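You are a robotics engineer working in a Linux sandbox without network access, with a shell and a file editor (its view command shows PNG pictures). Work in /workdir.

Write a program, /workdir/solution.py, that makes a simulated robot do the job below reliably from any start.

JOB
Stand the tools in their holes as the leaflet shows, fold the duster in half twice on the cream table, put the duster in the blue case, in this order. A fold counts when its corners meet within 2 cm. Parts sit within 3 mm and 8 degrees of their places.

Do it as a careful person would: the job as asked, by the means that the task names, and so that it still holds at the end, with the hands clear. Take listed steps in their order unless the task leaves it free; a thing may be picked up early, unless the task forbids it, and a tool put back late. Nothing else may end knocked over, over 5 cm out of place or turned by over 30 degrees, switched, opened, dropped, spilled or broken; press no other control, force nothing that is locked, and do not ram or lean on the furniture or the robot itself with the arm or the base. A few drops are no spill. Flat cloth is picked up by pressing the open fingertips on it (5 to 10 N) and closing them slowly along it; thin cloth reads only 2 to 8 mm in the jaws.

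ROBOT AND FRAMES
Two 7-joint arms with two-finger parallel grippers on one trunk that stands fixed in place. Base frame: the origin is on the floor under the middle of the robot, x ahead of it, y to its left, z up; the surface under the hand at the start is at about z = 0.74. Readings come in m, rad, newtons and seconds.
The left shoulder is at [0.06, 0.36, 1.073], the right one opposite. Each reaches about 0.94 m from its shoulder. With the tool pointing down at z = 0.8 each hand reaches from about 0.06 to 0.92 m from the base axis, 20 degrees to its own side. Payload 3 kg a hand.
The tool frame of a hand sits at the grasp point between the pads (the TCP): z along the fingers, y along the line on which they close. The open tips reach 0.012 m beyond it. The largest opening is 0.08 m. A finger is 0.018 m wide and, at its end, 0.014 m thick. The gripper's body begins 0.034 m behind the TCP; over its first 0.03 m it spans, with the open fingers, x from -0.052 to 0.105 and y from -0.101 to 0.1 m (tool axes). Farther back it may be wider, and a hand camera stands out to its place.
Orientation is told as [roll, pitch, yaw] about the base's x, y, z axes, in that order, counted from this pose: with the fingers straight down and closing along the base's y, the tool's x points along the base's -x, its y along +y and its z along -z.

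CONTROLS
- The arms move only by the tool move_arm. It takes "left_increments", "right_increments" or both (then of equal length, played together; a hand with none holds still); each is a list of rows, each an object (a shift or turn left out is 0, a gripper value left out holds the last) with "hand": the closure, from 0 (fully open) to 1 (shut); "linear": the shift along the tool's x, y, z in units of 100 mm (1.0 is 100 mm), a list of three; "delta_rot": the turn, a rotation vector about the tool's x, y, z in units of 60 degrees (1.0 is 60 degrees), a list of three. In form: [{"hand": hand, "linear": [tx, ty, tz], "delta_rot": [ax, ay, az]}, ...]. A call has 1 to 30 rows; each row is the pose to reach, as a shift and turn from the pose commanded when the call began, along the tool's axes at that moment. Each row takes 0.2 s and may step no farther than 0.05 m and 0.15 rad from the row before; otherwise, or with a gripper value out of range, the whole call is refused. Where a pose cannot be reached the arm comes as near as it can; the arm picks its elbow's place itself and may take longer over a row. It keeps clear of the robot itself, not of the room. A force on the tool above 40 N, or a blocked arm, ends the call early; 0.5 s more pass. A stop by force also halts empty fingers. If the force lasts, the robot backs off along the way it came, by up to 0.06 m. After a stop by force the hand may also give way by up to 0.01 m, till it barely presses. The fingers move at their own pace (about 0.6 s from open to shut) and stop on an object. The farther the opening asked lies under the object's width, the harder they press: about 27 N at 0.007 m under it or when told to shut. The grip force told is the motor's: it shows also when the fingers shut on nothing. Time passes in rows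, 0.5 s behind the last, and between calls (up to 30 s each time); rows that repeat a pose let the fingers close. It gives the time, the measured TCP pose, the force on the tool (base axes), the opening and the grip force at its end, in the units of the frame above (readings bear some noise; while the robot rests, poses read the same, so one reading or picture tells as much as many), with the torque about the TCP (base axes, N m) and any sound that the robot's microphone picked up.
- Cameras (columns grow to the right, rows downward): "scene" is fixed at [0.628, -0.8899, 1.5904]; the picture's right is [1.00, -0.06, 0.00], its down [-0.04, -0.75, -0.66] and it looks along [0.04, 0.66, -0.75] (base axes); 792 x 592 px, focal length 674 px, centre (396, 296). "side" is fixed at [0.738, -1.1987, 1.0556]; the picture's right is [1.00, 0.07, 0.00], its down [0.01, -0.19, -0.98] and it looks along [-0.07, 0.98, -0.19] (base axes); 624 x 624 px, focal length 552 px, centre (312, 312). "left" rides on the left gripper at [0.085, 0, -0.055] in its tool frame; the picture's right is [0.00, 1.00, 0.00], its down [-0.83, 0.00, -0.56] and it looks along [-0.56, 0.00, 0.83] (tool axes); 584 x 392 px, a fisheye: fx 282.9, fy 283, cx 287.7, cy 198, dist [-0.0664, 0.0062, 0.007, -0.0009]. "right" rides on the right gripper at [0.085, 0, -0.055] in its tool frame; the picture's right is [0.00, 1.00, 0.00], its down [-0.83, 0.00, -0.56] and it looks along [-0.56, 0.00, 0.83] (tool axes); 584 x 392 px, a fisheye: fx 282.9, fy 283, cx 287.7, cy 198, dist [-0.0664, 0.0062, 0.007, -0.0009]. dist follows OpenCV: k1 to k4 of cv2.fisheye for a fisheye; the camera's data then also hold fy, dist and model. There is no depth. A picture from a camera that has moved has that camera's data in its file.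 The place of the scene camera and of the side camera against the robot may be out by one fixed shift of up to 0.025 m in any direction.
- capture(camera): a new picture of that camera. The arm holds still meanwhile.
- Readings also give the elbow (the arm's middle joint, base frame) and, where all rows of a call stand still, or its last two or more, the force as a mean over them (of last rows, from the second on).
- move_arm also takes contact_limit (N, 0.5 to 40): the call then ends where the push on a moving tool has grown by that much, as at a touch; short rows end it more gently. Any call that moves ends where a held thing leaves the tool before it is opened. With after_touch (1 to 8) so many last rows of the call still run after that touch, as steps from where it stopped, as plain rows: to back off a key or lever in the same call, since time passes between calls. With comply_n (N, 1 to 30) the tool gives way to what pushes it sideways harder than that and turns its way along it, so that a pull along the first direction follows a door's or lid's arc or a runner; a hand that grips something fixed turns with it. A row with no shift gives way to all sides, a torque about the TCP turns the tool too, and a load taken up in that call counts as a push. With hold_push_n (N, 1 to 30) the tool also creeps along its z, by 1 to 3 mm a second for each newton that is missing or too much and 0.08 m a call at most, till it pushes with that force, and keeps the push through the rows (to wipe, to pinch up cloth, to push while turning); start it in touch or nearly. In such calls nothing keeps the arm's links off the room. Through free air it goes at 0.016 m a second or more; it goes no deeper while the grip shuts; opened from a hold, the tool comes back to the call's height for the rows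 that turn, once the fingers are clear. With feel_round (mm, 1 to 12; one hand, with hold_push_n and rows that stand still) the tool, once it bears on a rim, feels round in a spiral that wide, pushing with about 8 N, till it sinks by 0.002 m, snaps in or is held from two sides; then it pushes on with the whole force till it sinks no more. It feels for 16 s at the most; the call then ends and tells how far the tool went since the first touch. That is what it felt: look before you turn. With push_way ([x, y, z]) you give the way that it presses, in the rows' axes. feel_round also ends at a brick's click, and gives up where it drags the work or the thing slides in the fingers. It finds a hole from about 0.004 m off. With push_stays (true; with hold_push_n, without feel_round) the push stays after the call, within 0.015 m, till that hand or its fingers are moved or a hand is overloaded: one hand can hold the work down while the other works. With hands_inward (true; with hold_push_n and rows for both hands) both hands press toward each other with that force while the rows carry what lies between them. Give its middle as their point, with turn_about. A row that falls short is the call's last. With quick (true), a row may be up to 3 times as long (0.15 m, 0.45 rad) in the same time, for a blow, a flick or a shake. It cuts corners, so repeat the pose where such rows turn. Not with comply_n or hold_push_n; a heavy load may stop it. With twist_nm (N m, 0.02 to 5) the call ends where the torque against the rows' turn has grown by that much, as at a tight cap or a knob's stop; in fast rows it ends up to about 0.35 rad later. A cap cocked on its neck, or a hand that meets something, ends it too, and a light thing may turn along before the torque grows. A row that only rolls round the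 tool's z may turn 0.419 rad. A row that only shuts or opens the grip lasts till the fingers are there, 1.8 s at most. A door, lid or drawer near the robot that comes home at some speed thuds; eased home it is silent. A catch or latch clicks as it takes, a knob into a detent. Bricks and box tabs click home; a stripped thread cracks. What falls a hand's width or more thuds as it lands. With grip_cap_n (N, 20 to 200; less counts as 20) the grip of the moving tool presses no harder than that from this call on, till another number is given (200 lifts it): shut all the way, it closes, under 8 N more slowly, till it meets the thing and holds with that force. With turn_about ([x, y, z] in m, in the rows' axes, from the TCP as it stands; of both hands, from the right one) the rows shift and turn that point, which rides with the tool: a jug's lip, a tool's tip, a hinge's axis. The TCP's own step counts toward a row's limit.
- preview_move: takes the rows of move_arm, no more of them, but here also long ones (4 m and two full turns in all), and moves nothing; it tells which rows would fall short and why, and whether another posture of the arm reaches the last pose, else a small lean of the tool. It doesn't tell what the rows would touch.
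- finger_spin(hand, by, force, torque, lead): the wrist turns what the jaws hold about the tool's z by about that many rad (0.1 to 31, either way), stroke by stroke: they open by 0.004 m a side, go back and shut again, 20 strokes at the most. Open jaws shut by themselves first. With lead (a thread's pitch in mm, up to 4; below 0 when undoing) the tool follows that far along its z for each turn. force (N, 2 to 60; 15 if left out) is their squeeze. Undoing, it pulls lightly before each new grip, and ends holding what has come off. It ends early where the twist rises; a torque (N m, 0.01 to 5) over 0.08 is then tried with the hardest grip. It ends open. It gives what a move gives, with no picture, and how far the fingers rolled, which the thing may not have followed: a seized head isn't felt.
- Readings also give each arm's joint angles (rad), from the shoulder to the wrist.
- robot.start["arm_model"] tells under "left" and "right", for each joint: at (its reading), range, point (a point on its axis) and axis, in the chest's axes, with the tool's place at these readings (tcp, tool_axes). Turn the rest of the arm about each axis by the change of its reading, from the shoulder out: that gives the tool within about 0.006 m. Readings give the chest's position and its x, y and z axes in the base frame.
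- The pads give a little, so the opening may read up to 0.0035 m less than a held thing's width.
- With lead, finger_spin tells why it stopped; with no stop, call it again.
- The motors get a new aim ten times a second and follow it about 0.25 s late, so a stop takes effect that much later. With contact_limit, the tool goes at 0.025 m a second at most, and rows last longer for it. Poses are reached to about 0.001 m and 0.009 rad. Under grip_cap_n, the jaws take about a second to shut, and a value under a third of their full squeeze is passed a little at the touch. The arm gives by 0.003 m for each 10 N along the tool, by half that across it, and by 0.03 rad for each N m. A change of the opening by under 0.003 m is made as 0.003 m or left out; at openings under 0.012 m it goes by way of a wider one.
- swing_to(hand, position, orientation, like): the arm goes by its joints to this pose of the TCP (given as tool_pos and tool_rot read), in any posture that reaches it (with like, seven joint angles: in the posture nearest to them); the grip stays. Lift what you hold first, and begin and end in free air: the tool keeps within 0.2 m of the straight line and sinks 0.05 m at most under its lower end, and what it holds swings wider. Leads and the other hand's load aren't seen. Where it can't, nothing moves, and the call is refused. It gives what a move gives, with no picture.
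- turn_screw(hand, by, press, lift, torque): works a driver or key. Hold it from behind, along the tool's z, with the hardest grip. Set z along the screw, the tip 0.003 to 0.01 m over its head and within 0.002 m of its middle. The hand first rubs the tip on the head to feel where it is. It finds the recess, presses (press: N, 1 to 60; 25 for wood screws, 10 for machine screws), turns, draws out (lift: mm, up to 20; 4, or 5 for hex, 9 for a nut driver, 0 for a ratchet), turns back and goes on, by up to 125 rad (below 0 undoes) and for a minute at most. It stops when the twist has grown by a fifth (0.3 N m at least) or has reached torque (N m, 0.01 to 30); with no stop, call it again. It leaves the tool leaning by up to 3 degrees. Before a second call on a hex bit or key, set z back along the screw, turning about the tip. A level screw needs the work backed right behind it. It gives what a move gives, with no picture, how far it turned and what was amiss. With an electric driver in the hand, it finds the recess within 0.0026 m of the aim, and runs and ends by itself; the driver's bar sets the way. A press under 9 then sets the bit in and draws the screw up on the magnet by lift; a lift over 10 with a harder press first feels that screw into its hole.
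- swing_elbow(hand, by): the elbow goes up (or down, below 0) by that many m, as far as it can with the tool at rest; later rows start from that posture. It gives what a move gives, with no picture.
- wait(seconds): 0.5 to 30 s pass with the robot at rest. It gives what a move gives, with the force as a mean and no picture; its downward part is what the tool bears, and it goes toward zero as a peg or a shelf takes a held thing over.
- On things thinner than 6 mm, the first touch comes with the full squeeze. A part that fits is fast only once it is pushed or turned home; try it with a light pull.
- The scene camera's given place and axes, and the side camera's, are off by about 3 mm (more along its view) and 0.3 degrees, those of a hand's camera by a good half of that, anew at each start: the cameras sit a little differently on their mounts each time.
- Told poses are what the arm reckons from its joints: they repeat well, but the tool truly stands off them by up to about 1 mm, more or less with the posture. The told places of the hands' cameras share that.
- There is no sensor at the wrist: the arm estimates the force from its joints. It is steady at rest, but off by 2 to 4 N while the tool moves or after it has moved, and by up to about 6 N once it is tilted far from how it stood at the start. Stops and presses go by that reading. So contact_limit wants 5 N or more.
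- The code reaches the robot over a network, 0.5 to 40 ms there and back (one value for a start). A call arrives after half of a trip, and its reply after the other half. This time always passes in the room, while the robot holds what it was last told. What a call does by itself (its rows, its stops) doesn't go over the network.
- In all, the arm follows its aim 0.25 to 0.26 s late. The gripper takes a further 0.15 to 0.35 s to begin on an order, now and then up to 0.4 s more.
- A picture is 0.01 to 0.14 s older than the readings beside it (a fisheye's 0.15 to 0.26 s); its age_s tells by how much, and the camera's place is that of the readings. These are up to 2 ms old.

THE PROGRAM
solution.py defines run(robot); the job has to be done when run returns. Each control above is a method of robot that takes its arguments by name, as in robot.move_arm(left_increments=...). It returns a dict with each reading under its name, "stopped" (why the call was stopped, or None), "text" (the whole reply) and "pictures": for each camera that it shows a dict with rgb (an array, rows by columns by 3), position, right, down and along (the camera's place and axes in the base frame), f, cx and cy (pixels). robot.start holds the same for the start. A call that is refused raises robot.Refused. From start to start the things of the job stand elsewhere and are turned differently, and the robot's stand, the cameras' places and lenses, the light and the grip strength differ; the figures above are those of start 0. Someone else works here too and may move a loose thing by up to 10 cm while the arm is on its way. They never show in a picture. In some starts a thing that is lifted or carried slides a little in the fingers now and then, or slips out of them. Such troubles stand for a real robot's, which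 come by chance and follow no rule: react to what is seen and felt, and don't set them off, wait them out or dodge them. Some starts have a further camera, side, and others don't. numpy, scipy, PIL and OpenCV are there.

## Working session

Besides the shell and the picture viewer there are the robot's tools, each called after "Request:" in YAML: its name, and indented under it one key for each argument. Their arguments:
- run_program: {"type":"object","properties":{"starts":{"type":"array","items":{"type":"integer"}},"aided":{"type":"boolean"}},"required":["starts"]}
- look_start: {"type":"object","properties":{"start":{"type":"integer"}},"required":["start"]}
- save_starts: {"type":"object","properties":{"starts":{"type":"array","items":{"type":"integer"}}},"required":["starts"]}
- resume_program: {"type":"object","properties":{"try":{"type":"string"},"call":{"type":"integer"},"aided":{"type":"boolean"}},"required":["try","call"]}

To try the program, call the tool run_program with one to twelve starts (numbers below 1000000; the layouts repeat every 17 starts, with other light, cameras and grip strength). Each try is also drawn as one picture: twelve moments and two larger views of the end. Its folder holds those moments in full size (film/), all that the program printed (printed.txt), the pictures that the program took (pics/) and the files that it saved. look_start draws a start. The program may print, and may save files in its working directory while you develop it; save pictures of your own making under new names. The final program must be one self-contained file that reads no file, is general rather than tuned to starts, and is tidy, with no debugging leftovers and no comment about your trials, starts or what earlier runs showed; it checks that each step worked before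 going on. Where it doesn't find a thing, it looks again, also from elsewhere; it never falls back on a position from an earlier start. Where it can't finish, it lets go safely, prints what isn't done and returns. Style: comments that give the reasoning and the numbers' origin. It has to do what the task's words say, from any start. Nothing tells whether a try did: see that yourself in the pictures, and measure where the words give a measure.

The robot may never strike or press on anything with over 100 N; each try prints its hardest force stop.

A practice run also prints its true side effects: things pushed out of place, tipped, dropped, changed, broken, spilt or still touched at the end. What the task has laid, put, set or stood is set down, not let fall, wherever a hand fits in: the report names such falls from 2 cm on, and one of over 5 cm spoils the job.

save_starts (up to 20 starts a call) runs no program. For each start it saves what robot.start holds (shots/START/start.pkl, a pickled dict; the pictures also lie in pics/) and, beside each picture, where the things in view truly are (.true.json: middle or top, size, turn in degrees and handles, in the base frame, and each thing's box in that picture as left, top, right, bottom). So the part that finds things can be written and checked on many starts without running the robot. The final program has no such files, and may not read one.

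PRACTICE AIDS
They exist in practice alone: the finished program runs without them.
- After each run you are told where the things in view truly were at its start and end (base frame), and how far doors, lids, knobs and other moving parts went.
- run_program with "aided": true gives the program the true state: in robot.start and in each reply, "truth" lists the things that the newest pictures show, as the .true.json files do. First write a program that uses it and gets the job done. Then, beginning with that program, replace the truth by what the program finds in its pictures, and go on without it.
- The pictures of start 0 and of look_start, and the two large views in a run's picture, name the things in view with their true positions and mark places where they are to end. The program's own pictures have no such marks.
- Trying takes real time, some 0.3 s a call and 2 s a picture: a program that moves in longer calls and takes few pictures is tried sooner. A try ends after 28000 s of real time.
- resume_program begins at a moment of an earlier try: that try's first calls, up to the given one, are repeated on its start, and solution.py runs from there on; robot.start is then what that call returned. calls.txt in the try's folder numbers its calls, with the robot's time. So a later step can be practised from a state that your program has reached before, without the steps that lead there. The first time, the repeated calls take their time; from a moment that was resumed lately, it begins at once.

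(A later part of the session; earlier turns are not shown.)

```bash
cd /workdir; cat src/40_bench.py src/50_tools.py
```

```text
# ----------------------------------------------------------------------------
# The workplace: both arms and what is known of the table and the case
# ----------------------------------------------------------------------------

TRAVEL_Z = 0.90     # with the TCP here, an empty hand clears the tallest tool (top at 0.83)
WALL_V = 0.635      # the table is this deep and stands against the wall
# The box that the task gives for the hand is mostly air. Its parts as pictures show them, in
# the tool frame, as (lowest x, highest x, half width, z at which each begins): the palm, its
# thicker back, a small box behind it and the camera.
HAND_PARTS = ((-0.025, 0.025, 0.101, -0.034), (-0.034, 0.034, 0.101, -0.058),
              (-0.054, 0.0, 0.035, -0.04), (0.0, 0.104, 0.02, -0.036))
HULL = np.vstack([[(x, y, z) for *xs, half, front in HAND_PARTS for x in np.linspace(*xs, 3)
                   for y in np.linspace(-half, half, 7) for z in (front, -0.07, -0.10)],
                  *(0.06 * ring(12) - back * UP for back in (0.15, 0.2, 0.25))])     # the wrist


class Bench:
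    def __init__(self, robot):
        self.robot = robot
        self.left, self.right = Arm(robot, 'left'), Arm(robot, 'right')
        self.left.other, self.right.other = self.right, self.left
        self.left.note(robot.start)
        self.mount = {'left': np.zeros(6), 'right': np.zeros(6)}
        self.tint = {'left': None, 'right': None}
        self.table = self.case = self.leaflet = None

    def view(self, arm):
        picture = arm.picture()
        view = View(picture, arm.width, self.mount[arm.side], self.tint[arm.side])
        self.tint[arm.side] = view.tint
        return view

    def room(self, p, R):
        """The hand's distance from the tall things: the leaflet and the wall."""
        if self.leaflet is None:
            return 1.0
        points = p + HULL @ R.T
        return min(self.leaflet.distance(points).min(), WALL_V - self.table.uv(points)[:, 1].max())

    def travel(self, arm, p, R, opening=None, over=TRAVEL_Z):
        """Up, across and down, so that the hand passes over everything on the table.
        If it would brush the leaflet or the wall, it does its turning further in front."""
        z = max(over, min(arm.p[2], p[2]))
        up = [to(at(arm.p, z))] if arm.p[2] < z - 0.01 else []
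        down = [to(at(p, z), R, opening)] if p[2] < z - 0.01 else []
        routes = [up + down + [to(p, R, opening)]]
        if self.leaflet is not None:
            front = self.table.point(0.12, 0.25, z)
            routes.append(up + [to(front), to(front, R)] + down + [to(p, R, opening)])
        routes = [[to(q, arm.leant(q, S), w) for q, S, w in arm.plan(goals, 0.045)] for goals in routes]
        try:
            arm.go(*max(routes, key=lambda goals: min(0.005, *(self.room(*goal[:2]) for goal in goals))), step=0.046)
        except Setback:
            if arm.stopped:
                raise
            # The arm picks its elbow's place itself and may have wound itself up.
            arm.swing(at(p, z + 0.05), R)
            arm.go(to(p, R, opening))

    def look(self, camera, yaw, lean=-18.0):
        """A view with the right hand's camera at the given place. At a lean of -18 it
        looks nearly straight down, with the fingers out of the picture's middle."""
        arm, R = self.right, pose(yaw, lean)
        for _ in range(3):
            R = arm.leant(camera - R @ HAND_CAMERA, pose(yaw, lean))
        self.travel(arm, camera - R @ HAND_CAMERA, R)
        return self.view(arm)

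    def park_left(self):
        """In front of its own shoulder, out of the other arm's way and its pictures."""
        arm = self.left
        arm.go(to(at(arm.p, max(arm.p[2], 1.0))), to(arm.shoulder + [0.36, -0.06, 0.06], pose(-10)))

    def survey(self):
        """Finds the table's corner from high over the space that both arms reach."""
        self.park_left()
        for camera in ([0.44, -0.22, 1.25], [0.50, -0.10, 1.20], [0.40, -0.34, 1.30]):
            self.tint['right'] = None
            view = self.look(np.array(camera), 45)
            rough = find_table(view)
            self.table = rough and fit_table([view], rough)
            if self.table:
                return view
        raise Setback('the table was not found')

    def find_case(self, view=None):
        """Looks for the case all over the table, then measures it from over its middle."""
        table = self.table
        for u, v in ((0.25, 0.10), (0.40, 0.05), (0.10, 0.05)):
            view = view or self.look(table.point(u, v, 1.2), table.yaw + 90)
            case, score = find_case(view, table.grid((-0.1, 0.8), (-0.1, 0.7), 0.004), np.arange(0, 360, 4))
            log('case', case.centre, case.yaw, score)  #DEV
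            if score > 0.5 and self.measure_case(case):
                return
            view = None
        raise Setback('the blue case was not found')

    def measure_case(self, case):
        yaw = self.right.bearing(case.centre) + 20
        case, contrast = fit_case(self.look(at(case.centre, 1.02), yaw), case)
        log('case fit', case.centre, '%.1f %.2f' % (case.yaw, contrast), TRUTH.get('blue case', {}).get('centre'), TRUTH.get('blue case', {}).get('yaw'))  #DEV
        if contrast > 0.55:
            self.case = case
        return contrast > 0.55

    def calibrate(self):
        """The holes leave 1 mm of play, less than the camera's mounting error; seen
        with the hand turned three ways they give that error."""
        arm, sightings = self.right, []
        middle = self.case.holes().mean(0)
        yaws = sorted((self.case.yaw + 90 * k for k in range(4)), key=lambda a: arm.wrist_turn(a, middle))
        for yaw in [a for a in yaws if arm.yaw_free(a, middle)][:3]:
            view = self.look(at(middle, 0.95), yaw)
            holes = find_holes(view, self.case, list(range(len(TOOLS))))
            if len(holes) >= 4:
                sightings.append((view, holes))
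        if len(sightings) < 3:
            raise Setback('the holes of the case did not show')
        self.mount['right'], self.case = calibrate(sightings, self.case)


# ----------------------------------------------------------------------------
# Step 1: the tools
# ----------------------------------------------------------------------------

HOLE_FLOOR_Z = TABLE_Z + 0.006
CARRY_Z = 0.85      # a carried tool's foot: over the tallest of the others even if it slides by 2 cm
HOVER_Z = 0.865     # the empty hand's TCP: the fingertips are 25 mm over the tallest tool


def tip_depth(lean):
    """How far the fingertips' lowest edge lies under the TCP; a finger is 0.018 m wide."""
    return TIP * np.cos(np.radians(lean)) + 0.009 * abs(np.sin(np.radians(lean)))


def hand_clearance(p, R, opening, standing):
    """The least gap between the hand at (p, R) and standing tools, given as (tool, foot).
    The fingers spread outwards towards the palm."""
    if not standing:
        return 1.0
    radius = np.concatenate([tool.r[::-6] for tool, _ in standing])
    x, y, z = ((np.vstack([foot + tool.z[::-6, None] * UP for tool, foot in standing]) - p) @ R).T
    rim = radius * abs(R[2, 0])     # by so much a leaning palm comes nearer to a top's edge
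    outer = opening / 2 + 0.015 + 0.7 * np.clip(-z, 0, None)
    return min(np.max([low - x - radius, x - high - radius, abs(y) - half - radius, z - front - rim], axis=0).min()
               for low, high, half, front in (*HAND_PARTS, (-0.011, 0.011, outer, TIP)))


class ToolStep:
    def __init__(self, bench):
        self.bench, self.arm = bench, bench.right
        self.waiting = {}       # {tool: foot} of the tools that are not yet in their holes
        self.ruled_out = []     # (tool, place) where a close look did not show that tool
        self.done = []

    def seat(self, tool):
        return at(self.bench.case.holes()[tool.hole], HOLE_FLOOR_Z)

    def others(self, tool):
        return [(t, self.seat(t)) for t in self.done] + [item for item in self.waiting.items() if item[0] is not tool]

    def search(self, shift=0.0):
        """Finds the tools that are still to be moved, in views from three sides."""
        bench, table = self.bench, self.bench.table
        views = [bench.look(table.point(u + shift, v + shift, z), table.yaw + yaw, lean) for u, v, z, yaw, lean in
                 ((-0.02, 0.31, 1.02, 0, -10), (0.14, 0.22, 1.05, 90, -15), (0.30, 0.29, 1.04, 180, -10))]
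        bench.table = fit_table(views, table) or table
        bench.leaflet = find_leaflet(views, table) or bench.leaflet
        places = table.grid((0.003, 0.42), (0.003, WALL_V), 0.003).reshape(-1, 3)
        for tool in self.done:
            places = places[np.linalg.norm((places - self.seat(tool))[:, :2], axis=1) > 0.018]
        self.waiting = find_tools(views, [t for t in TOOLS if t not in self.done], places, self.ruled_out)

    def best_yaw(self, tool, p, lean, bonus=lambda yaw: 0):
        """The yaw that leaves the hand at p the most room, as (worth, yaw).
        5 mm are room enough; beyond that an easy wrist counts for more."""
        bench, arm, others, best = self.bench, self.arm, self.others(tool), (-1.0, None)
        high = at(p, CARRY_Z + 0.045)
        for yaw in range(0, 360, 10):
            R = pose(yaw, lean)
            if arm.yaw_free(yaw, p) and arm.reaches(p, R) and arm.reaches(p + 0.05 * UP, R):
                worth = min(hand_clearance(p, R, tool.opening, others), 0.005,
                            bench.room(p, R) - 0.003, bench.room(high, R) - 0.003)
                worth += bonus(yaw) - 3e-6 * abs(arm.wrist_turn(yaw, p) - 30)
                best = max(best, (worth, yaw), key=lambda b: b[0])
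        return best

    def plan_release(self, tool, rise, lean):
        """(worth, yaw, TCP's height) at the hole. The tool goes home, or as far as the fingertips
        allow; where the hand is cramped it is let go 10 mm deep and sinks the other 10 itself."""
        seat = self.seat(tool)

        def hole_in_sight(yaw):
            """The camera, behind the hand, should not have a seated tool before the hole."""
            return -0.0015 * any(unit(seat - self.seat(t)) @ heading(yaw) > 0.75 for t in self.done)

        plans = []
        for foot_z, cost in ((HOLE_FLOOR_Z, 0.0), (RIM_Z - 0.010, 0.001)):
            z = max(foot_z + rise, RIM_Z + tip_depth(lean) + 0.001)
            worth, yaw = self.best_yaw(tool, at(seat, z), lean, hole_in_sight)
            plans.append((worth - cost, yaw, z))
            if worth > 0.004:
                break
        return max(plans, key=lambda plan: plan[0])

    def plan_grip(self, tool, foot):
        """How to hold the tool so that the hand clears its neighbours both where it stands and
        at its hole: (TCP over the foot, lean, yaw). The hand leans only about the line on which
        it closes, which leaves the tool upright. A deep grip is best: it outlasts a slide."""
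        best = (-0.5, None)
        for lean in (0, 10, -10, 20, -20, 30, -30, -40):
            for rise in tool.grips:
                cost = 0.25 * (rise - tool.grips[0]) + 3e-5 * abs(lean)
                own_top = (tool.height - rise) * np.cos(np.radians(lean)) + tool.r[-1] * abs(np.sin(np.radians(lean)))
                if own_top > 0.0315 or 0.022 - cost < best[0]:
                    continue    # its top would meet the palm, or this grip cannot be the best
                pick, yaw = self.best_yaw(tool, foot + rise * UP, lean)
                place = self.plan_release(tool, rise, lean)[0]
                worth = pick + place + 4 * min(pick, place, 0.003) - cost
                if worth > best[0]:
                    best = worth, (rise, lean, yaw)
                    dev = pick, place  #DEV
        if best[1] is None:
            raise Setback(f'the {tool.name} is out of reach')
        log('grip', tool.name, '%.3f %d %d' % best[1], 'room %.4f %.4f' % dev)  #DEV
        return best[1]

    def close_views(self, p, last_yaw):
        """Two views at a right angle from over p, which shows between the fingers."""
        bench, arm, p = self.bench, self.arm, at(p, HOVER_Z)

        def nearest(wanted, period):
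            clear = [a for a in range(0, 360, 10) if arm.yaw_free(a, p) and bench.room(p, arm.leant(p, pose(a))) > 0.008]
            return min(clear or [arm.bearing(p)],
                       key=lambda a: abs(wrap(a - wanted, 0, period)) + 0.02 * abs(arm.wrist_turn(a, p) - 45))

        views, last_yaw = [], nearest(last_yaw, 360)
        for yaw in (nearest(last_yaw + 90, 180), last_yaw):
            bench.travel(arm, p, arm.leant(p, pose(yaw)), MAX_OPENING, over=HOVER_Z)
            views.append(bench.view(arm))
        return views

    def pick(self, tool):
        """Takes the standing tool; returns the TCP's height over its foot and the hand's lean."""
        bench, arm, near = self.bench, self.arm, self.waiting[tool]
        views = self.close_views(near, self.plan_grip(tool, near)[2])
        foot = pin_down(views, tool, near)
        alike = [likeness([view], tool, foot[None], UP, 0.002, 0.002)[0] for view in views]
        log('pin', tool.name, foot, np.round(alike, 2), TRUTH.get(tool.name, {}).get('centre'))  #DEV
        if np.mean(alike) < 0.6 or min(alike) < 0.3:
            self.ruled_out.append((tool, near))
            raise Setback(f'the {tool.name} is not where it seemed to be')
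        rise, lean, yaw = self.plan_grip(tool, foot)
        p, R = foot + rise * UP, pose(yaw, lean)
        bench.travel(arm, at(p, HOVER_Z + 0.01), arm.leant(at(p, HOVER_Z + 0.01), R), tool.opening, over=HOVER_Z)
        arm.go(to(at(p, foot[2] + tool.height + 0.022), R, rows=3))
        # A fingertip may come down on the block or the case; the grip is then that much higher.
        slow = at(p, max(p[2], RIM_Z + tip_depth(lean) + 0.004))
        if not arm.attempt(to(slow, R, rows=8), to(p, R, rows=1 + int((slow[2] - p[2]) / 0.003)), contact_limit=6):
            log('touch', arm.p - p, arm.force)  #DEV
            if arm.p[2] - foot[2] > tool.grips[-1]:
                raise Setback(f'the hand met something over the {tool.name}')
            p = at(p, arm.p[2] + 0.002)
        arm.attempt(to(p, R), to(opening=0.0), to())
        rise = arm.p[2] - foot[2]
        log('grasp', arm.width, arm.p - p, arm.force)  #DEV
        if abs(arm.width + 0.0005 - tool.width_at(rise)) > 0.0035:
            raise Setback(f'the {tool.name} is not between the pads')
        del self.waiting[tool]
        up = at(arm.p, CARRY_Z + rise)
        arm.attempt(to(arm.p + 0.02 * UP, rows=3), to(arm.p + 0.05 * UP), to(up, arm.leant(up, R)), step=0.03)
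        return rise, lean

    def check_held(self, tool):
        if self.arm.width < 0.003:      # the thinnest part of any tool reads 0.006
            raise Setback(f'the {tool.name} has slipped out')

    def sight_hole(self, tool, rise, R):
        """Hovers over the tool's hole and measures it afresh: the case may have been moved."""
        bench, arm = self.bench, self.arm
        hole = bench.case.holes()[tool.hole]
        over = at(hole, CARRY_Z + rise)
        bench.travel(arm, over, arm.leant(over, R), over=over[2])
        holes = find_holes(bench.view(arm), bench.case, [t.hole for t in TOOLS if t not in self.done])
        log('holes', {k: np.round((h - bench.case.holes()[k])[:2] * 1000, 1) for k, h in holes.items()})  #DEV
        T = TRUTH.get(tool.name); T and log('inhand', tool.name.split()[-1], np.round((arm.p - rise * UP + tool.height / 2 * UP - T['centre']) * 1000, 1), T['tilt'], arm.width)  #DEV
        if tool.hole not in holes:
            return None
        bench.case.centre += level(holes[tool.hole] - hole)
        return holes[tool.hole]

    def insert(self, tool, hole, rise, R, lowest):
        """Lowers the held tool into the hole. True if it was felt to go in."""
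        arm, on_rim = self.arm, RIM_Z + rise
        arm.go(to(at(hole, on_rim + 0.035), R, rows=2))     # a tool that has slid hangs lower
        arm.attempt(to(at(hole, on_rim + 0.008), R, rows=6), to(at(hole, on_rim - 0.004), R, rows=5),
                    to(at(hole, lowest), R, rows=5), contact_limit=5)
        stop = arm.p[2]
        log('down', 'foot %.4f' % (arm.p[2] - rise), arm.force, arm.width, (arm.p - hole)[:2])  #DEV
        self.check_held(tool)
        if stop < on_rim - 0.007:
            return True
        arm.attempt(to(rows=10), hold_push_n=6, feel_round=3, push_way=(arm.R.T @ -UP).tolist())
        log('feel', 'foot %.4f' % (arm.p[2] - rise), arm.force, arm.width, (arm.p - hole)[:2], arm.stopped)  #DEV
        return arm.p[2] < stop - 0.007

    def let_go(self, tool):
        arm = self.arm
        arm.attempt(to(opening=max(tool.opening, arm.width)), to(), to())
        up = at(arm.p, max(HOVER_Z + 0.01, arm.p[2] + 0.05))
        arm.attempt(to(arm.p + 0.045 * UP, rows=3), to(up, arm.leant(up, arm.R)), to(opening=MAX_OPENING))

    def empty_holes(self):
        """The tools whose holes show empty in a view square to the strip."""
        bench, arm = self.bench, self.arm
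        for _ in range(2):
            middle = bench.case.holes().mean(0)
            yaw = min((bench.case.yaw + 90, bench.case.yaw - 90), key=lambda a: abs(arm.wrist_turn(a, middle) - 45))
            view = bench.look(at(middle, 0.99), yaw)
            case, contrast = fit_case(view, bench.case)
            if contrast > 0.4 and span(case.centre, bench.case.centre) < 0.008:
                break
            bench.find_case()
        log('empty', contrast, span(case.centre, bench.case.centre))  #DEV
        return [t for t in TOOLS if find_holes(view, bench.case, [t.hole], 0.004)]

    def move(self, tool):
        rise, lean = self.pick(tool)
        for _ in range(3):
            self.check_held(tool)
            _, yaw, lowest = self.plan_release(tool, rise, lean)
            R = pose(self.arm.bearing(self.seat(tool)) if yaw is None else yaw, lean)
            hole = self.sight_hole(tool, rise, R)
            if hole is not None:
                break
            log('CASE LOST')  #DEV
            self.bench.find_case()
        else:
            raise Setback(f'the hole for the {tool.name} does not show')
        felt = self.insert(tool, hole, rise, R, lowest)
        self.let_go(tool)
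        # A tool that has slid in the fingers stops early although it is home; a picture tells.
        if not felt and tool in self.empty_holes():
            raise Setback(f'the {tool.name} did not go into its hole')
        self.done.append(tool)

    def run(self):
        self.search()
        for tool in TOOLS:
            for attempt in range(4):
                try:
                    if tool not in self.waiting:
                        raise Setback(f'the {tool.name} was not found')
                    self.move(tool)
                    break
                except Setback as setback:
                    log('SETBACK %.0f' % self.arm.time, setback)  #DEV
                    self.let_go(tool)
                    self.search(0.02 * (attempt % 2))
        log('FINAL', [t.name for t in self.empty_holes()])  #DEV
```

Request:
run_program:
  starts: [40,41,42,43,45,47,48,51,52,55]
  aided: true

```text
start 40: the program ran to its end; ended at 250 s after 139 calls; force stops 0; side effects: none; picture: runs/026_start40/film.png
truly, at the start (base frame, m): blue case middle [0.444, -0.255, 0.753], turned 57.0 degrees; oiler middle [0.454, -0.042, 0.778], turned -15.0 degrees; drill chuck middle [0.633, -0.075, 0.766], turned 101.0 degrees; brass arbor middle [0.527, -0.13, 0.767], turned 3.0 degrees; chip brush middle [0.477, 0.003, 0.787], turned -45.0 degrees; marking crayon middle [0.571, -0.091, 0.781], turned -45.0 degrees; tommy bar middle [0.525, -0.046, 0.778], turned -45.0 degrees; duster middle [0.665, -0.304, 0.76], its own corners [[0.668, -0.208, 0.745], [0.714, -0.284, 0.741], [0.705, -0.365, 0.768], [0.573, -0.279, 0.745]], 21% lying open; cream table top [0.887, -0.435, 0.74], turned -45.0 degrees; blue case inside top [0.463, -0.267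, 0.744], turned 57.0 degrees; tool block middle [0.535, -0.055, 0.749], turned -45.0 degrees; leaflet middle [0.9, -0.15, 0.873], turned -47.0 degrees
truly, at the end (base frame, m): blue case middle [0.444, -0.256, 0.753], turned 57.0 degrees; oiler middle [0.325, -0.267, 0.784], turned 54.0 degrees; drill chuck middle [0.345, -0.236, 0.772], turned -99.0 degrees; brass arbor middle [0.363, -0.209, 0.773], turned 151.0 degrees; chip brush middle [0.381, -0.184, 0.787], turned 81.0 degrees; marking crayon middle [0.395, -0.162, 0.781], turned 115.0 degrees; tommy bar middle [0.409, -0.14, 0.778], turned 115.0 degrees; duster middle [0.665, -0.304, 0.76], its own corners [[0.668, -0.208, 0.745], [0.714, -0.284, 0.741], [0.705, -0.365, 0.768], [0.573, -0.279, 0.744]], 21% lying open; cream table top [0.887, -0.435, 0.74], turned -45.0 degrees; blue case inside top [0.463, -0.269, 0.744], turned 57.0 degrees; tool block middle [0.535, -0.055, 0.749], turned -45.0 degrees

start 41: the program ran to its end; ended at 242 s after 142 calls; force stops 0; side effects: none; picture: runs/026_start41/film.png
truly, at the start (base frame, m): blue case middle [0.496, -0.111, 0.753], turned -136.0 degrees; oiler middle [0.63, -0.042, 0.778], turned -89.0 degrees; drill chuck middle [0.566, 0.083, 0.766], turned -112.0 degrees; brass arbor middle [0.579, 0.135, 0.767], turned 46.0 degrees; chip brush middle [0.64, 0.12, 0.787], turned -53.0 degrees; marking crayon middle [0.72, 0.014, 0.781], turned -53.0 degrees; tommy bar middle [0.682, 0.065, 0.778], turned -53.0 degrees; duster middle [0.742, -0.255, 0.761], its own corners [[0.752, -0.153, 0.741], [0.797, -0.236, 0.741], [0.753, -0.326, 0.789], [0.679, -0.206, 0.75]], 22% lying open; cream table top [0.993, -0.329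, 0.74], turned -45.0 degrees; blue case inside top [0.48, -0.094, 0.744], turned -136.0 degrees; tool block middle [0.69, 0.055, 0.749], turned -53.0 degrees
truly, at the end (base frame, m): blue case middle [0.495, -0.113, 0.753], turned -136.0 degrees; oiler middle [0.613, -0.128, 0.784], turned -99.0 degrees; drill chuck middle [0.586, -0.155, 0.772], turned -132.0 degrees; brass arbor middle [0.563, -0.177, 0.773], turned -39.0 degrees; chip brush middle [0.541, -0.198, 0.787], turned -70.0 degrees; marking crayon middle [0.521, -0.216, 0.781], turned -63.0 degrees; tommy bar middle [0.502, -0.234, 0.778], turned -65.0 degrees; duster middle [0.742, -0.255, 0.761], its own corners [[0.752, -0.153, 0.741], [0.797, -0.236, 0.741], [0.753, -0.326, 0.789], [0.679, -0.206, 0.75]], 22% lying open; cream table top [0.993, -0.329, 0.74], turned -45.0 degrees; blue case inside top [0.479, -0.097, 0.744], turned -136.0 degrees; tool block middle [0.69, 0.055, 0.749], turned -53.0 degrees

start 42: the program ran to its end; ended at 323 s after 142 calls; force stops 0; side effects: none; picture: runs/026_start42/film.png
truly, at the start (base frame, m): blue case middle [0.442, -0.234, 0.753], turned 143.0 degrees; oiler middle [0.424, -0.027, 0.778], turned 161.0 degrees; drill chuck middle [0.5, -0.062, 0.766], turned 56.0 degrees; brass arbor middle [0.599, -0.105, 0.767], turned -112.0 degrees; chip brush middle [0.522, 0.025, 0.787], turned -45.0 degrees; marking crayon middle [0.617, -0.069, 0.781], turned -45.0 degrees; tommy bar middle [0.572, -0.024, 0.778], turned -45.0 degrees; duster middle [0.624, -0.335, 0.756], its own corners [[0.644, -0.23, 0.749], [0.683, -0.308, 0.741], [0.647, -0.399, 0.741], [0.51, -0.345, 0.749]], 32% lying open; cream table top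 [0.887, -0.435, 0.74], turned -45.0 degrees; blue case inside top [0.456, -0.216, 0.744], turned 143.0 degrees; tool block middle [0.581, -0.033, 0.749], turned -45.0 degrees
truly, at the end (base frame, m): blue case middle [0.438, -0.246, 0.753], turned 141.0 degrees; oiler middle [0.438, -0.365, 0.784], turned 120.0 degrees; drill chuck middle [0.409, -0.342, 0.772], turned -20.0 degrees; brass arbor middle [0.383, -0.322, 0.773], turned 138.0 degrees; chip brush middle [0.36, -0.303, 0.787], turned -125.0 degrees; marking crayon middle [0.339, -0.286, 0.781], turned -134.0 degrees; tommy bar middle [0.318, -0.269, 0.778], turned -101.0 degrees; duster middle [0.624, -0.335, 0.756], its own corners [[0.644, -0.23, 0.749], [0.683, -0.308, 0.741], [0.647, -0.399, 0.741], [0.51, -0.345, 0.749]], 32% lying open; cream table top [0.887, -0.435, 0.74], turned -45.0 degrees; blue case inside top [0.452, -0.228, 0.744], turned 141.0 degrees; tool block middle [0.581, -0.033, 0.749], turned -45.0 degrees

start 43: the program ran to its end; ended at 222 s after 136 calls; force stops 0; side effects: none; picture: runs/026_start43/film.png
truly, at the start (base frame, m): blue case middle [0.485, -0.133, 0.753], turned -35.0 degrees; oiler middle [0.594, 0.093, 0.778], turned 102.0 degrees; drill chuck middle [0.708, -0.004, 0.766], turned 119.0 degrees; brass arbor middle [0.641, 0.067, 0.767], turned 103.0 degrees; chip brush middle [0.546, 0.063, 0.787], turned -43.0 degrees; marking crayon middle [0.642, -0.029, 0.781], turned -43.0 degrees; tommy bar middle [0.596, 0.015, 0.778], turned -43.0 degrees; duster middle [0.707, -0.29, 0.761], its own corners [[0.717, -0.188, 0.741], [0.761, -0.271, 0.741], [0.717, -0.361, 0.789], [0.643, -0.241, 0.75]], 22% lying open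; cream table top [0.958, -0.364, 0.74], turned -45.0 degrees; blue case inside top [0.472, -0.152, 0.744], turned -35.0 degrees; tool block middle [0.605, 0.006, 0.749], turned -43.0 degrees; leaflet middle [0.948, -0.115, 0.873], turned -40.0 degrees
truly, at the end (base frame, m): blue case middle [0.485, -0.133, 0.753], turned -35.0 degrees; oiler middle [0.478, -0.014, 0.784], turned 102.0 degrees; drill chuck middle [0.507, -0.035, 0.772], turned -161.0 degrees; brass arbor middle [0.534, -0.055, 0.773], turned 172.0 degrees; chip brush middle [0.558, -0.071, 0.787], turned -5.0 degrees; marking crayon middle [0.581, -0.088, 0.781], turned 37.0 degrees; tommy bar middle [0.602, -0.102, 0.778], turned -4.0 degrees; duster middle [0.707, -0.29, 0.761], its own corners [[0.717, -0.188, 0.741], [0.761, -0.271, 0.741], [0.717, -0.361, 0.789], [0.643, -0.241, 0.75]], 22% lying open; cream table top [0.958, -0.364, 0.74], turned -45.0 degrees; blue case inside top [0.472, -0.152, 0.744], turned -35.0 degrees; tool block middle [0.605, 0.007, 0.749], turned -43.0 degrees; leaflet middle [0.948, -0.115, 0.873], turned -40.0 degrees

start 45: the program ran to its end; ended at 233 s after 138 calls; force stops 0; side effects: none; picture: runs/026_start45/film.png
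truly, at the start (base frame, m): blue case middle [0.486, -0.056, 0.753], turned -49.0 degrees; oiler middle [0.595, 0.219, 0.778], turned -130.0 degrees; drill chuck middle [0.619, 0.073, 0.772], turned -45.0 degrees; brass arbor middle [0.686, 0.084, 0.767], turned 135.0 degrees; chip brush middle [0.547, 0.144, 0.787], turned -45.0 degrees; marking crayon middle [0.641, 0.05, 0.781], turned -45.0 degrees; tommy bar middle [0.596, 0.095, 0.778], turned -45.0 degrees; duster middle [0.717, -0.157, 0.763], its own corners [[0.711, -0.062, 0.755], [0.773, -0.138, 0.741], [0.732, -0.224, 0.741], [0.668, -0.1, 0.756]], 21% lying open; cream table top [0.958, -0.293, 0.74], turned -45.0 degrees; blue case inside top [0.468, -0.071, 0.744], turned -49.0 degrees; tool block middle [0.605, 0.086, 0.749], turned -45.0 degrees
truly, at the end (base frame, m): blue case middle [0.486, -0.056, 0.753], turned -49.0 degrees; oiler middle [0.508, 0.061, 0.784], turned -151.0 degrees; drill chuck middle [0.532, 0.033, 0.772], turned 71.0 degrees; brass arbor middle [0.554, 0.008, 0.773], turned -95.0 degrees; chip brush middle [0.573, -0.015, 0.787], turned -24.0 degrees; marking crayon middle [0.591, -0.036, 0.781], turned 14.0 degrees; tommy bar middle [0.607, -0.055, 0.778], turned 105.0 degrees; duster middle [0.717, -0.157, 0.763], its own corners [[0.711, -0.062, 0.755], [0.773, -0.138, 0.741], [0.732, -0.224, 0.741], [0.668, -0.1, 0.756]], 21% lying open; cream table top [0.958, -0.293, 0.74], turned -45.0 degrees; blue case inside top [0.468, -0.071, 0.744], turned -49.0 degrees; tool block middle [0.605, 0.086, 0.749], turned -45.0 degrees; leaflet middle [0.955, -0.041, 0.873], turned -50.0 degrees

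start 47: the program ran to its end; ended at 245 s after 139 calls; force stops 0; side effects: none; picture: runs/026_start47/film.png
truly, at the start (base frame, m): blue case middle [0.422, -0.237, 0.753], turned -139.0 degrees; oiler middle [0.452, 0.031, 0.778], turned 130.0 degrees; drill chuck middle [0.501, -0.078, 0.766], turned -36.0 degrees; brass arbor middle [0.464, -0.056, 0.767], turned -145.0 degrees; chip brush middle [0.519, 0.008, 0.787], turned -43.0 degrees; marking crayon middle [0.617, -0.083, 0.781], turned -43.0 degrees; tommy bar middle [0.57, -0.039, 0.778], turned -43.0 degrees; duster middle [0.614, -0.311, 0.757], its own corners [[0.618, -0.195, 0.741], [0.674, -0.277, 0.742], [0.608, -0.371, 0.741], [0.523, -0.328, 0.741]], 28% lying open; cream table top [0.887, -0.435, 0.74], turned -45.0 degrees; blue case inside top [0.406, -0.22, 0.744], turned -139.0 degrees; tool block middle [0.579, -0.048, 0.749], turned -43.0 degrees
truly, at the end (base frame, m): blue case middle [0.421, -0.24, 0.753], turned -138.0 degrees; oiler middle [0.538, -0.259, 0.784], turned 131.0 degrees; drill chuck middle [0.512, -0.285, 0.772], turned -96.0 degrees; brass arbor middle [0.487, -0.306, 0.773], turned -174.0 degrees; chip brush middle [0.465, -0.326, 0.787], turned -79.0 degrees; marking crayon middle [0.445, -0.344, 0.781], turned -62.0 degrees; tommy bar middle [0.425, -0.36, 0.778], turned -72.0 degrees; duster middle [0.614, -0.311, 0.757], its own corners [[0.61, -0.194, 0.741], [0.674, -0.277, 0.742], [0.608, -0.371, 0.741], [0.523, -0.328, 0.741]], 28% lying open; cream table top [0.887, -0.435, 0.74], turned -45.0 degrees; blue case inside top [0.406, -0.223, 0.744], turned -138.0 degrees; tool block middle [0.579, -0.048, 0.749],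 turned -43.0 degrees

start 48: the program ran to its end; ended at 312 s after 194 calls; force stops 0; side effects: none; picture: runs/026_start48/film.png
truly, at the start (base frame, m): blue case middle [0.594, -0.139, 0.753], turned -50.0 degrees; oiler middle [0.663, 0.123, 0.778], turned 77.0 degrees; drill chuck middle [0.695, 0.072, 0.766], turned -57.0 degrees; brass arbor middle [0.494, -0.049, 0.767], turned -24.0 degrees; chip brush middle [0.618, 0.073, 0.787], turned -45.0 degrees; marking crayon middle [0.712, -0.021, 0.781], turned -45.0 degrees; tommy bar middle [0.667, 0.025, 0.778], turned -45.0 degrees; duster middle [0.749, -0.279, 0.757], its own corners [[0.754, -0.169, 0.741], [0.81, -0.247, 0.741], [0.743, -0.345, 0.741], [0.667, -0.258, 0.764]], 25% lying open; cream table top [1.029, -0.364, 0.74], turned -45.0 degrees; blue case inside top [0.576, -0.153, 0.744], turned -50.0 degrees; tool block middle [0.676, 0.015, 0.749], turned -45.0 degrees
truly, at the end (base frame, m): blue case middle [0.594, -0.139, 0.753], turned -50.0 degrees; oiler middle [0.617, -0.021, 0.784], turned 57.0 degrees; drill chuck middle [0.715, 0.06, 0.75], turned -122.0 degrees; brass arbor middle [0.661, -0.075, 0.773], turned -23.0 degrees; chip brush middle [0.682, -0.099, 0.787], turned -17.0 degrees; marking crayon middle [0.699, -0.119, 0.781], turned 24.0 degrees; tommy bar middle [0.716, -0.139, 0.778], turned 65.0 degrees; duster middle [0.749, -0.279, 0.757], its own corners [[0.754, -0.169, 0.741], [0.81, -0.247, 0.741], [0.743, -0.345, 0.741], [0.667, -0.258, 0.764]], 25% lying open; cream table top [1.029, -0.364, 0.74], turned -45.0 degrees; blue case inside top [0.576, -0.154, 0.744], turned -50.0 degrees; tool block middle [0.676, 0.015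, 0.749], turned -45.0 degrees; leaflet middle [1.038, -0.128, 0.873], turned -42.0 degrees

start 51: the program ran to its end; ended at 261 s after 140 calls; force stops 0; side effects: none; picture: runs/026_start51/film.png
truly, at the start (base frame, m): blue case middle [0.539, -0.242, 0.753], turned 122.0 degrees; oiler middle [0.638, 0.034, 0.778], turned -115.0 degrees; drill chuck middle [0.712, -0.083, 0.766], turned 164.0 degrees; brass arbor middle [0.765, -0.104, 0.767], turned 131.0 degrees; chip brush middle [0.583, -0.033, 0.787], turned -45.0 degrees; marking crayon middle [0.677, -0.127, 0.781], turned -45.0 degrees; tommy bar middle [0.631, -0.081, 0.778], turned -45.0 degrees; duster middle [0.742, -0.396, 0.761], its own corners [[0.752, -0.294, 0.741], [0.797, -0.377, 0.741], [0.753, -0.467, 0.789], [0.679, -0.347, 0.75]], 22% lying open; cream table top [0.993, -0.47, 0.74], turned -45.0 degrees; blue case inside top [0.558, -0.23, 0.744], turned 122.0 degrees; tool block middle [0.641, -0.091, 0.749], turned -45.0 degrees
truly, at the end (base frame, m): blue case middle [0.536, -0.241, 0.753], turned 122.0 degrees; oiler middle [0.498, -0.355, 0.784], turned -165.0 degrees; drill chuck middle [0.478, -0.323, 0.772], turned -68.0 degrees; brass arbor middle [0.46, -0.295, 0.773], turned 63.0 degrees; chip brush middle [0.444, -0.271, 0.787], turned -125.0 degrees; marking crayon middle [0.43, -0.248, 0.781], turned -155.0 degrees; tommy bar middle [0.416, -0.226, 0.778], turned -155.0 degrees; duster middle [0.742, -0.396, 0.761], its own corners [[0.752, -0.294, 0.741], [0.797, -0.377, 0.741], [0.753, -0.467, 0.789], [0.679, -0.347, 0.75]], 22% lying open; cream table top [0.993, -0.47, 0.74], turned -45.0 degrees; blue case inside top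 [0.556, -0.229, 0.744], turned 122.0 degrees; tool block middle [0.641, -0.09, 0.749], turned -45.0 degrees

start 52: the program ran to its end; ended at 273 s after 163 calls; force stops 0; side effects: none; picture: runs/026_start52/film.png
truly, at the start (base frame, m): blue case middle [0.568, -0.175, 0.753], turned -147.0 degrees; oiler middle [0.672, 0.031, 0.778], turned 37.0 degrees; drill chuck middle [0.724, -0.018, 0.766], turned 129.0 degrees; brass arbor middle [0.653, 0.096, 0.767], turned 30.0 degrees; chip brush middle [0.583, 0.038, 0.787], turned -45.0 degrees; marking crayon middle [0.677, -0.056, 0.781], turned -45.0 degrees; tommy bar middle [0.631, -0.011, 0.778], turned -45.0 degrees; duster middle [0.742, -0.326, 0.761], its own corners [[0.752, -0.223, 0.741], [0.797, -0.306, 0.741], [0.753, -0.396, 0.789], [0.679, -0.277, 0.75]], 22% lying open; cream table top [0.993, -0.4, 0.74], turned -45.0 degrees; blue case inside top [0.555, -0.155, 0.744], turned -147.0 degrees
truly, at the end (base frame, m): blue case middle [0.567, -0.175, 0.753], turned -147.0 degrees; oiler middle [0.68, -0.213, 0.784], turned 18.0 degrees; drill chuck middle [0.649, -0.233, 0.772], turned -49.0 degrees; brass arbor middle [0.621, -0.251, 0.773], turned 70.0 degrees; chip brush middle [0.596, -0.267, 0.787], turned -77.0 degrees; marking crayon middle [0.573, -0.282, 0.781], turned -65.0 degrees; tommy bar middle [0.551, -0.295, 0.778], turned -64.0 degrees; duster middle [0.742, -0.326, 0.761], its own corners [[0.752, -0.223, 0.741], [0.797, -0.306, 0.741], [0.753, -0.396, 0.789], [0.679, -0.277, 0.75]], 22% lying open; cream table top [0.993, -0.4, 0.74], turned -45.0 degrees; blue case inside top [0.554, -0.156, 0.744], turned -147.0 degrees; tool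 block middle [0.64, -0.019, 0.749], turned -45.0 degrees; leaflet middle [0.999, -0.128, 0.873], turned -44.0 degrees

start 55: the program ran to its end; ended at 244 s after 140 calls; force stops 0; side effects: none; picture: runs/026_start55/film.png
truly, at the start (base frame, m): blue case middle [0.447, -0.242, 0.753], turned -46.0 degrees; oiler middle [0.524, -0.049, 0.784], turned -44.0 degrees; drill chuck middle [0.635, -0.088, 0.766], turned 68.0 degrees; brass arbor middle [0.616, -0.138, 0.773], turned -44.0 degrees; chip brush middle [0.499, -0.025, 0.787], turned -44.0 degrees; marking crayon middle [0.595, -0.117, 0.781], turned -44.0 degrees; tommy bar middle [0.548, -0.073, 0.778], turned -44.0 degrees; duster middle [0.62, -0.355, 0.755], its own corners [[0.659, -0.246, 0.741], [0.687, -0.33, 0.741], [0.621, -0.457, 0.741], [0.51, -0.356, 0.741]], 33% lying open; cream table top [0.923, -0.47, 0.74], turned -45.0 degrees; blue case inside top [0.43, -0.258, 0.744], turned -46.0 degrees; tool block middle [0.558, -0.082, 0.749], turned -44.0 degrees; leaflet middle [0.941, -0.218, 0.873], turned -50.0 degrees
truly, at the end (base frame, m): blue case middle [0.446, -0.242, 0.753], turned -46.0 degrees; oiler middle [0.461, -0.122, 0.784], turned -90.0 degrees; drill chuck middle [0.486, -0.15, 0.772], turned -22.0 degrees; brass arbor middle [0.509, -0.173, 0.773], turned -65.0 degrees; chip brush middle [0.531, -0.195, 0.787], turned -15.0 degrees; marking crayon middle [0.549, -0.214, 0.781], turned 15.0 degrees; tommy bar middle [0.567, -0.232, 0.778], turned 87.0 degrees; duster middle [0.62, -0.355, 0.755], its own corners [[0.659, -0.246, 0.741], [0.687, -0.33, 0.741], [0.621, -0.457, 0.741], [0.51, -0.356, 0.741]], 33% lying open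; cream table top [0.923, -0.47, 0.74], turned -45.0 degrees; blue case inside top [0.43, -0.258, 0.744], turned -46.0 degrees; tool block middle [0.558, -0.082, 0.749], turned -44.0 degrees; leaflet middle [0.941, -0.218, 0.873], turned -50.0 degrees
```

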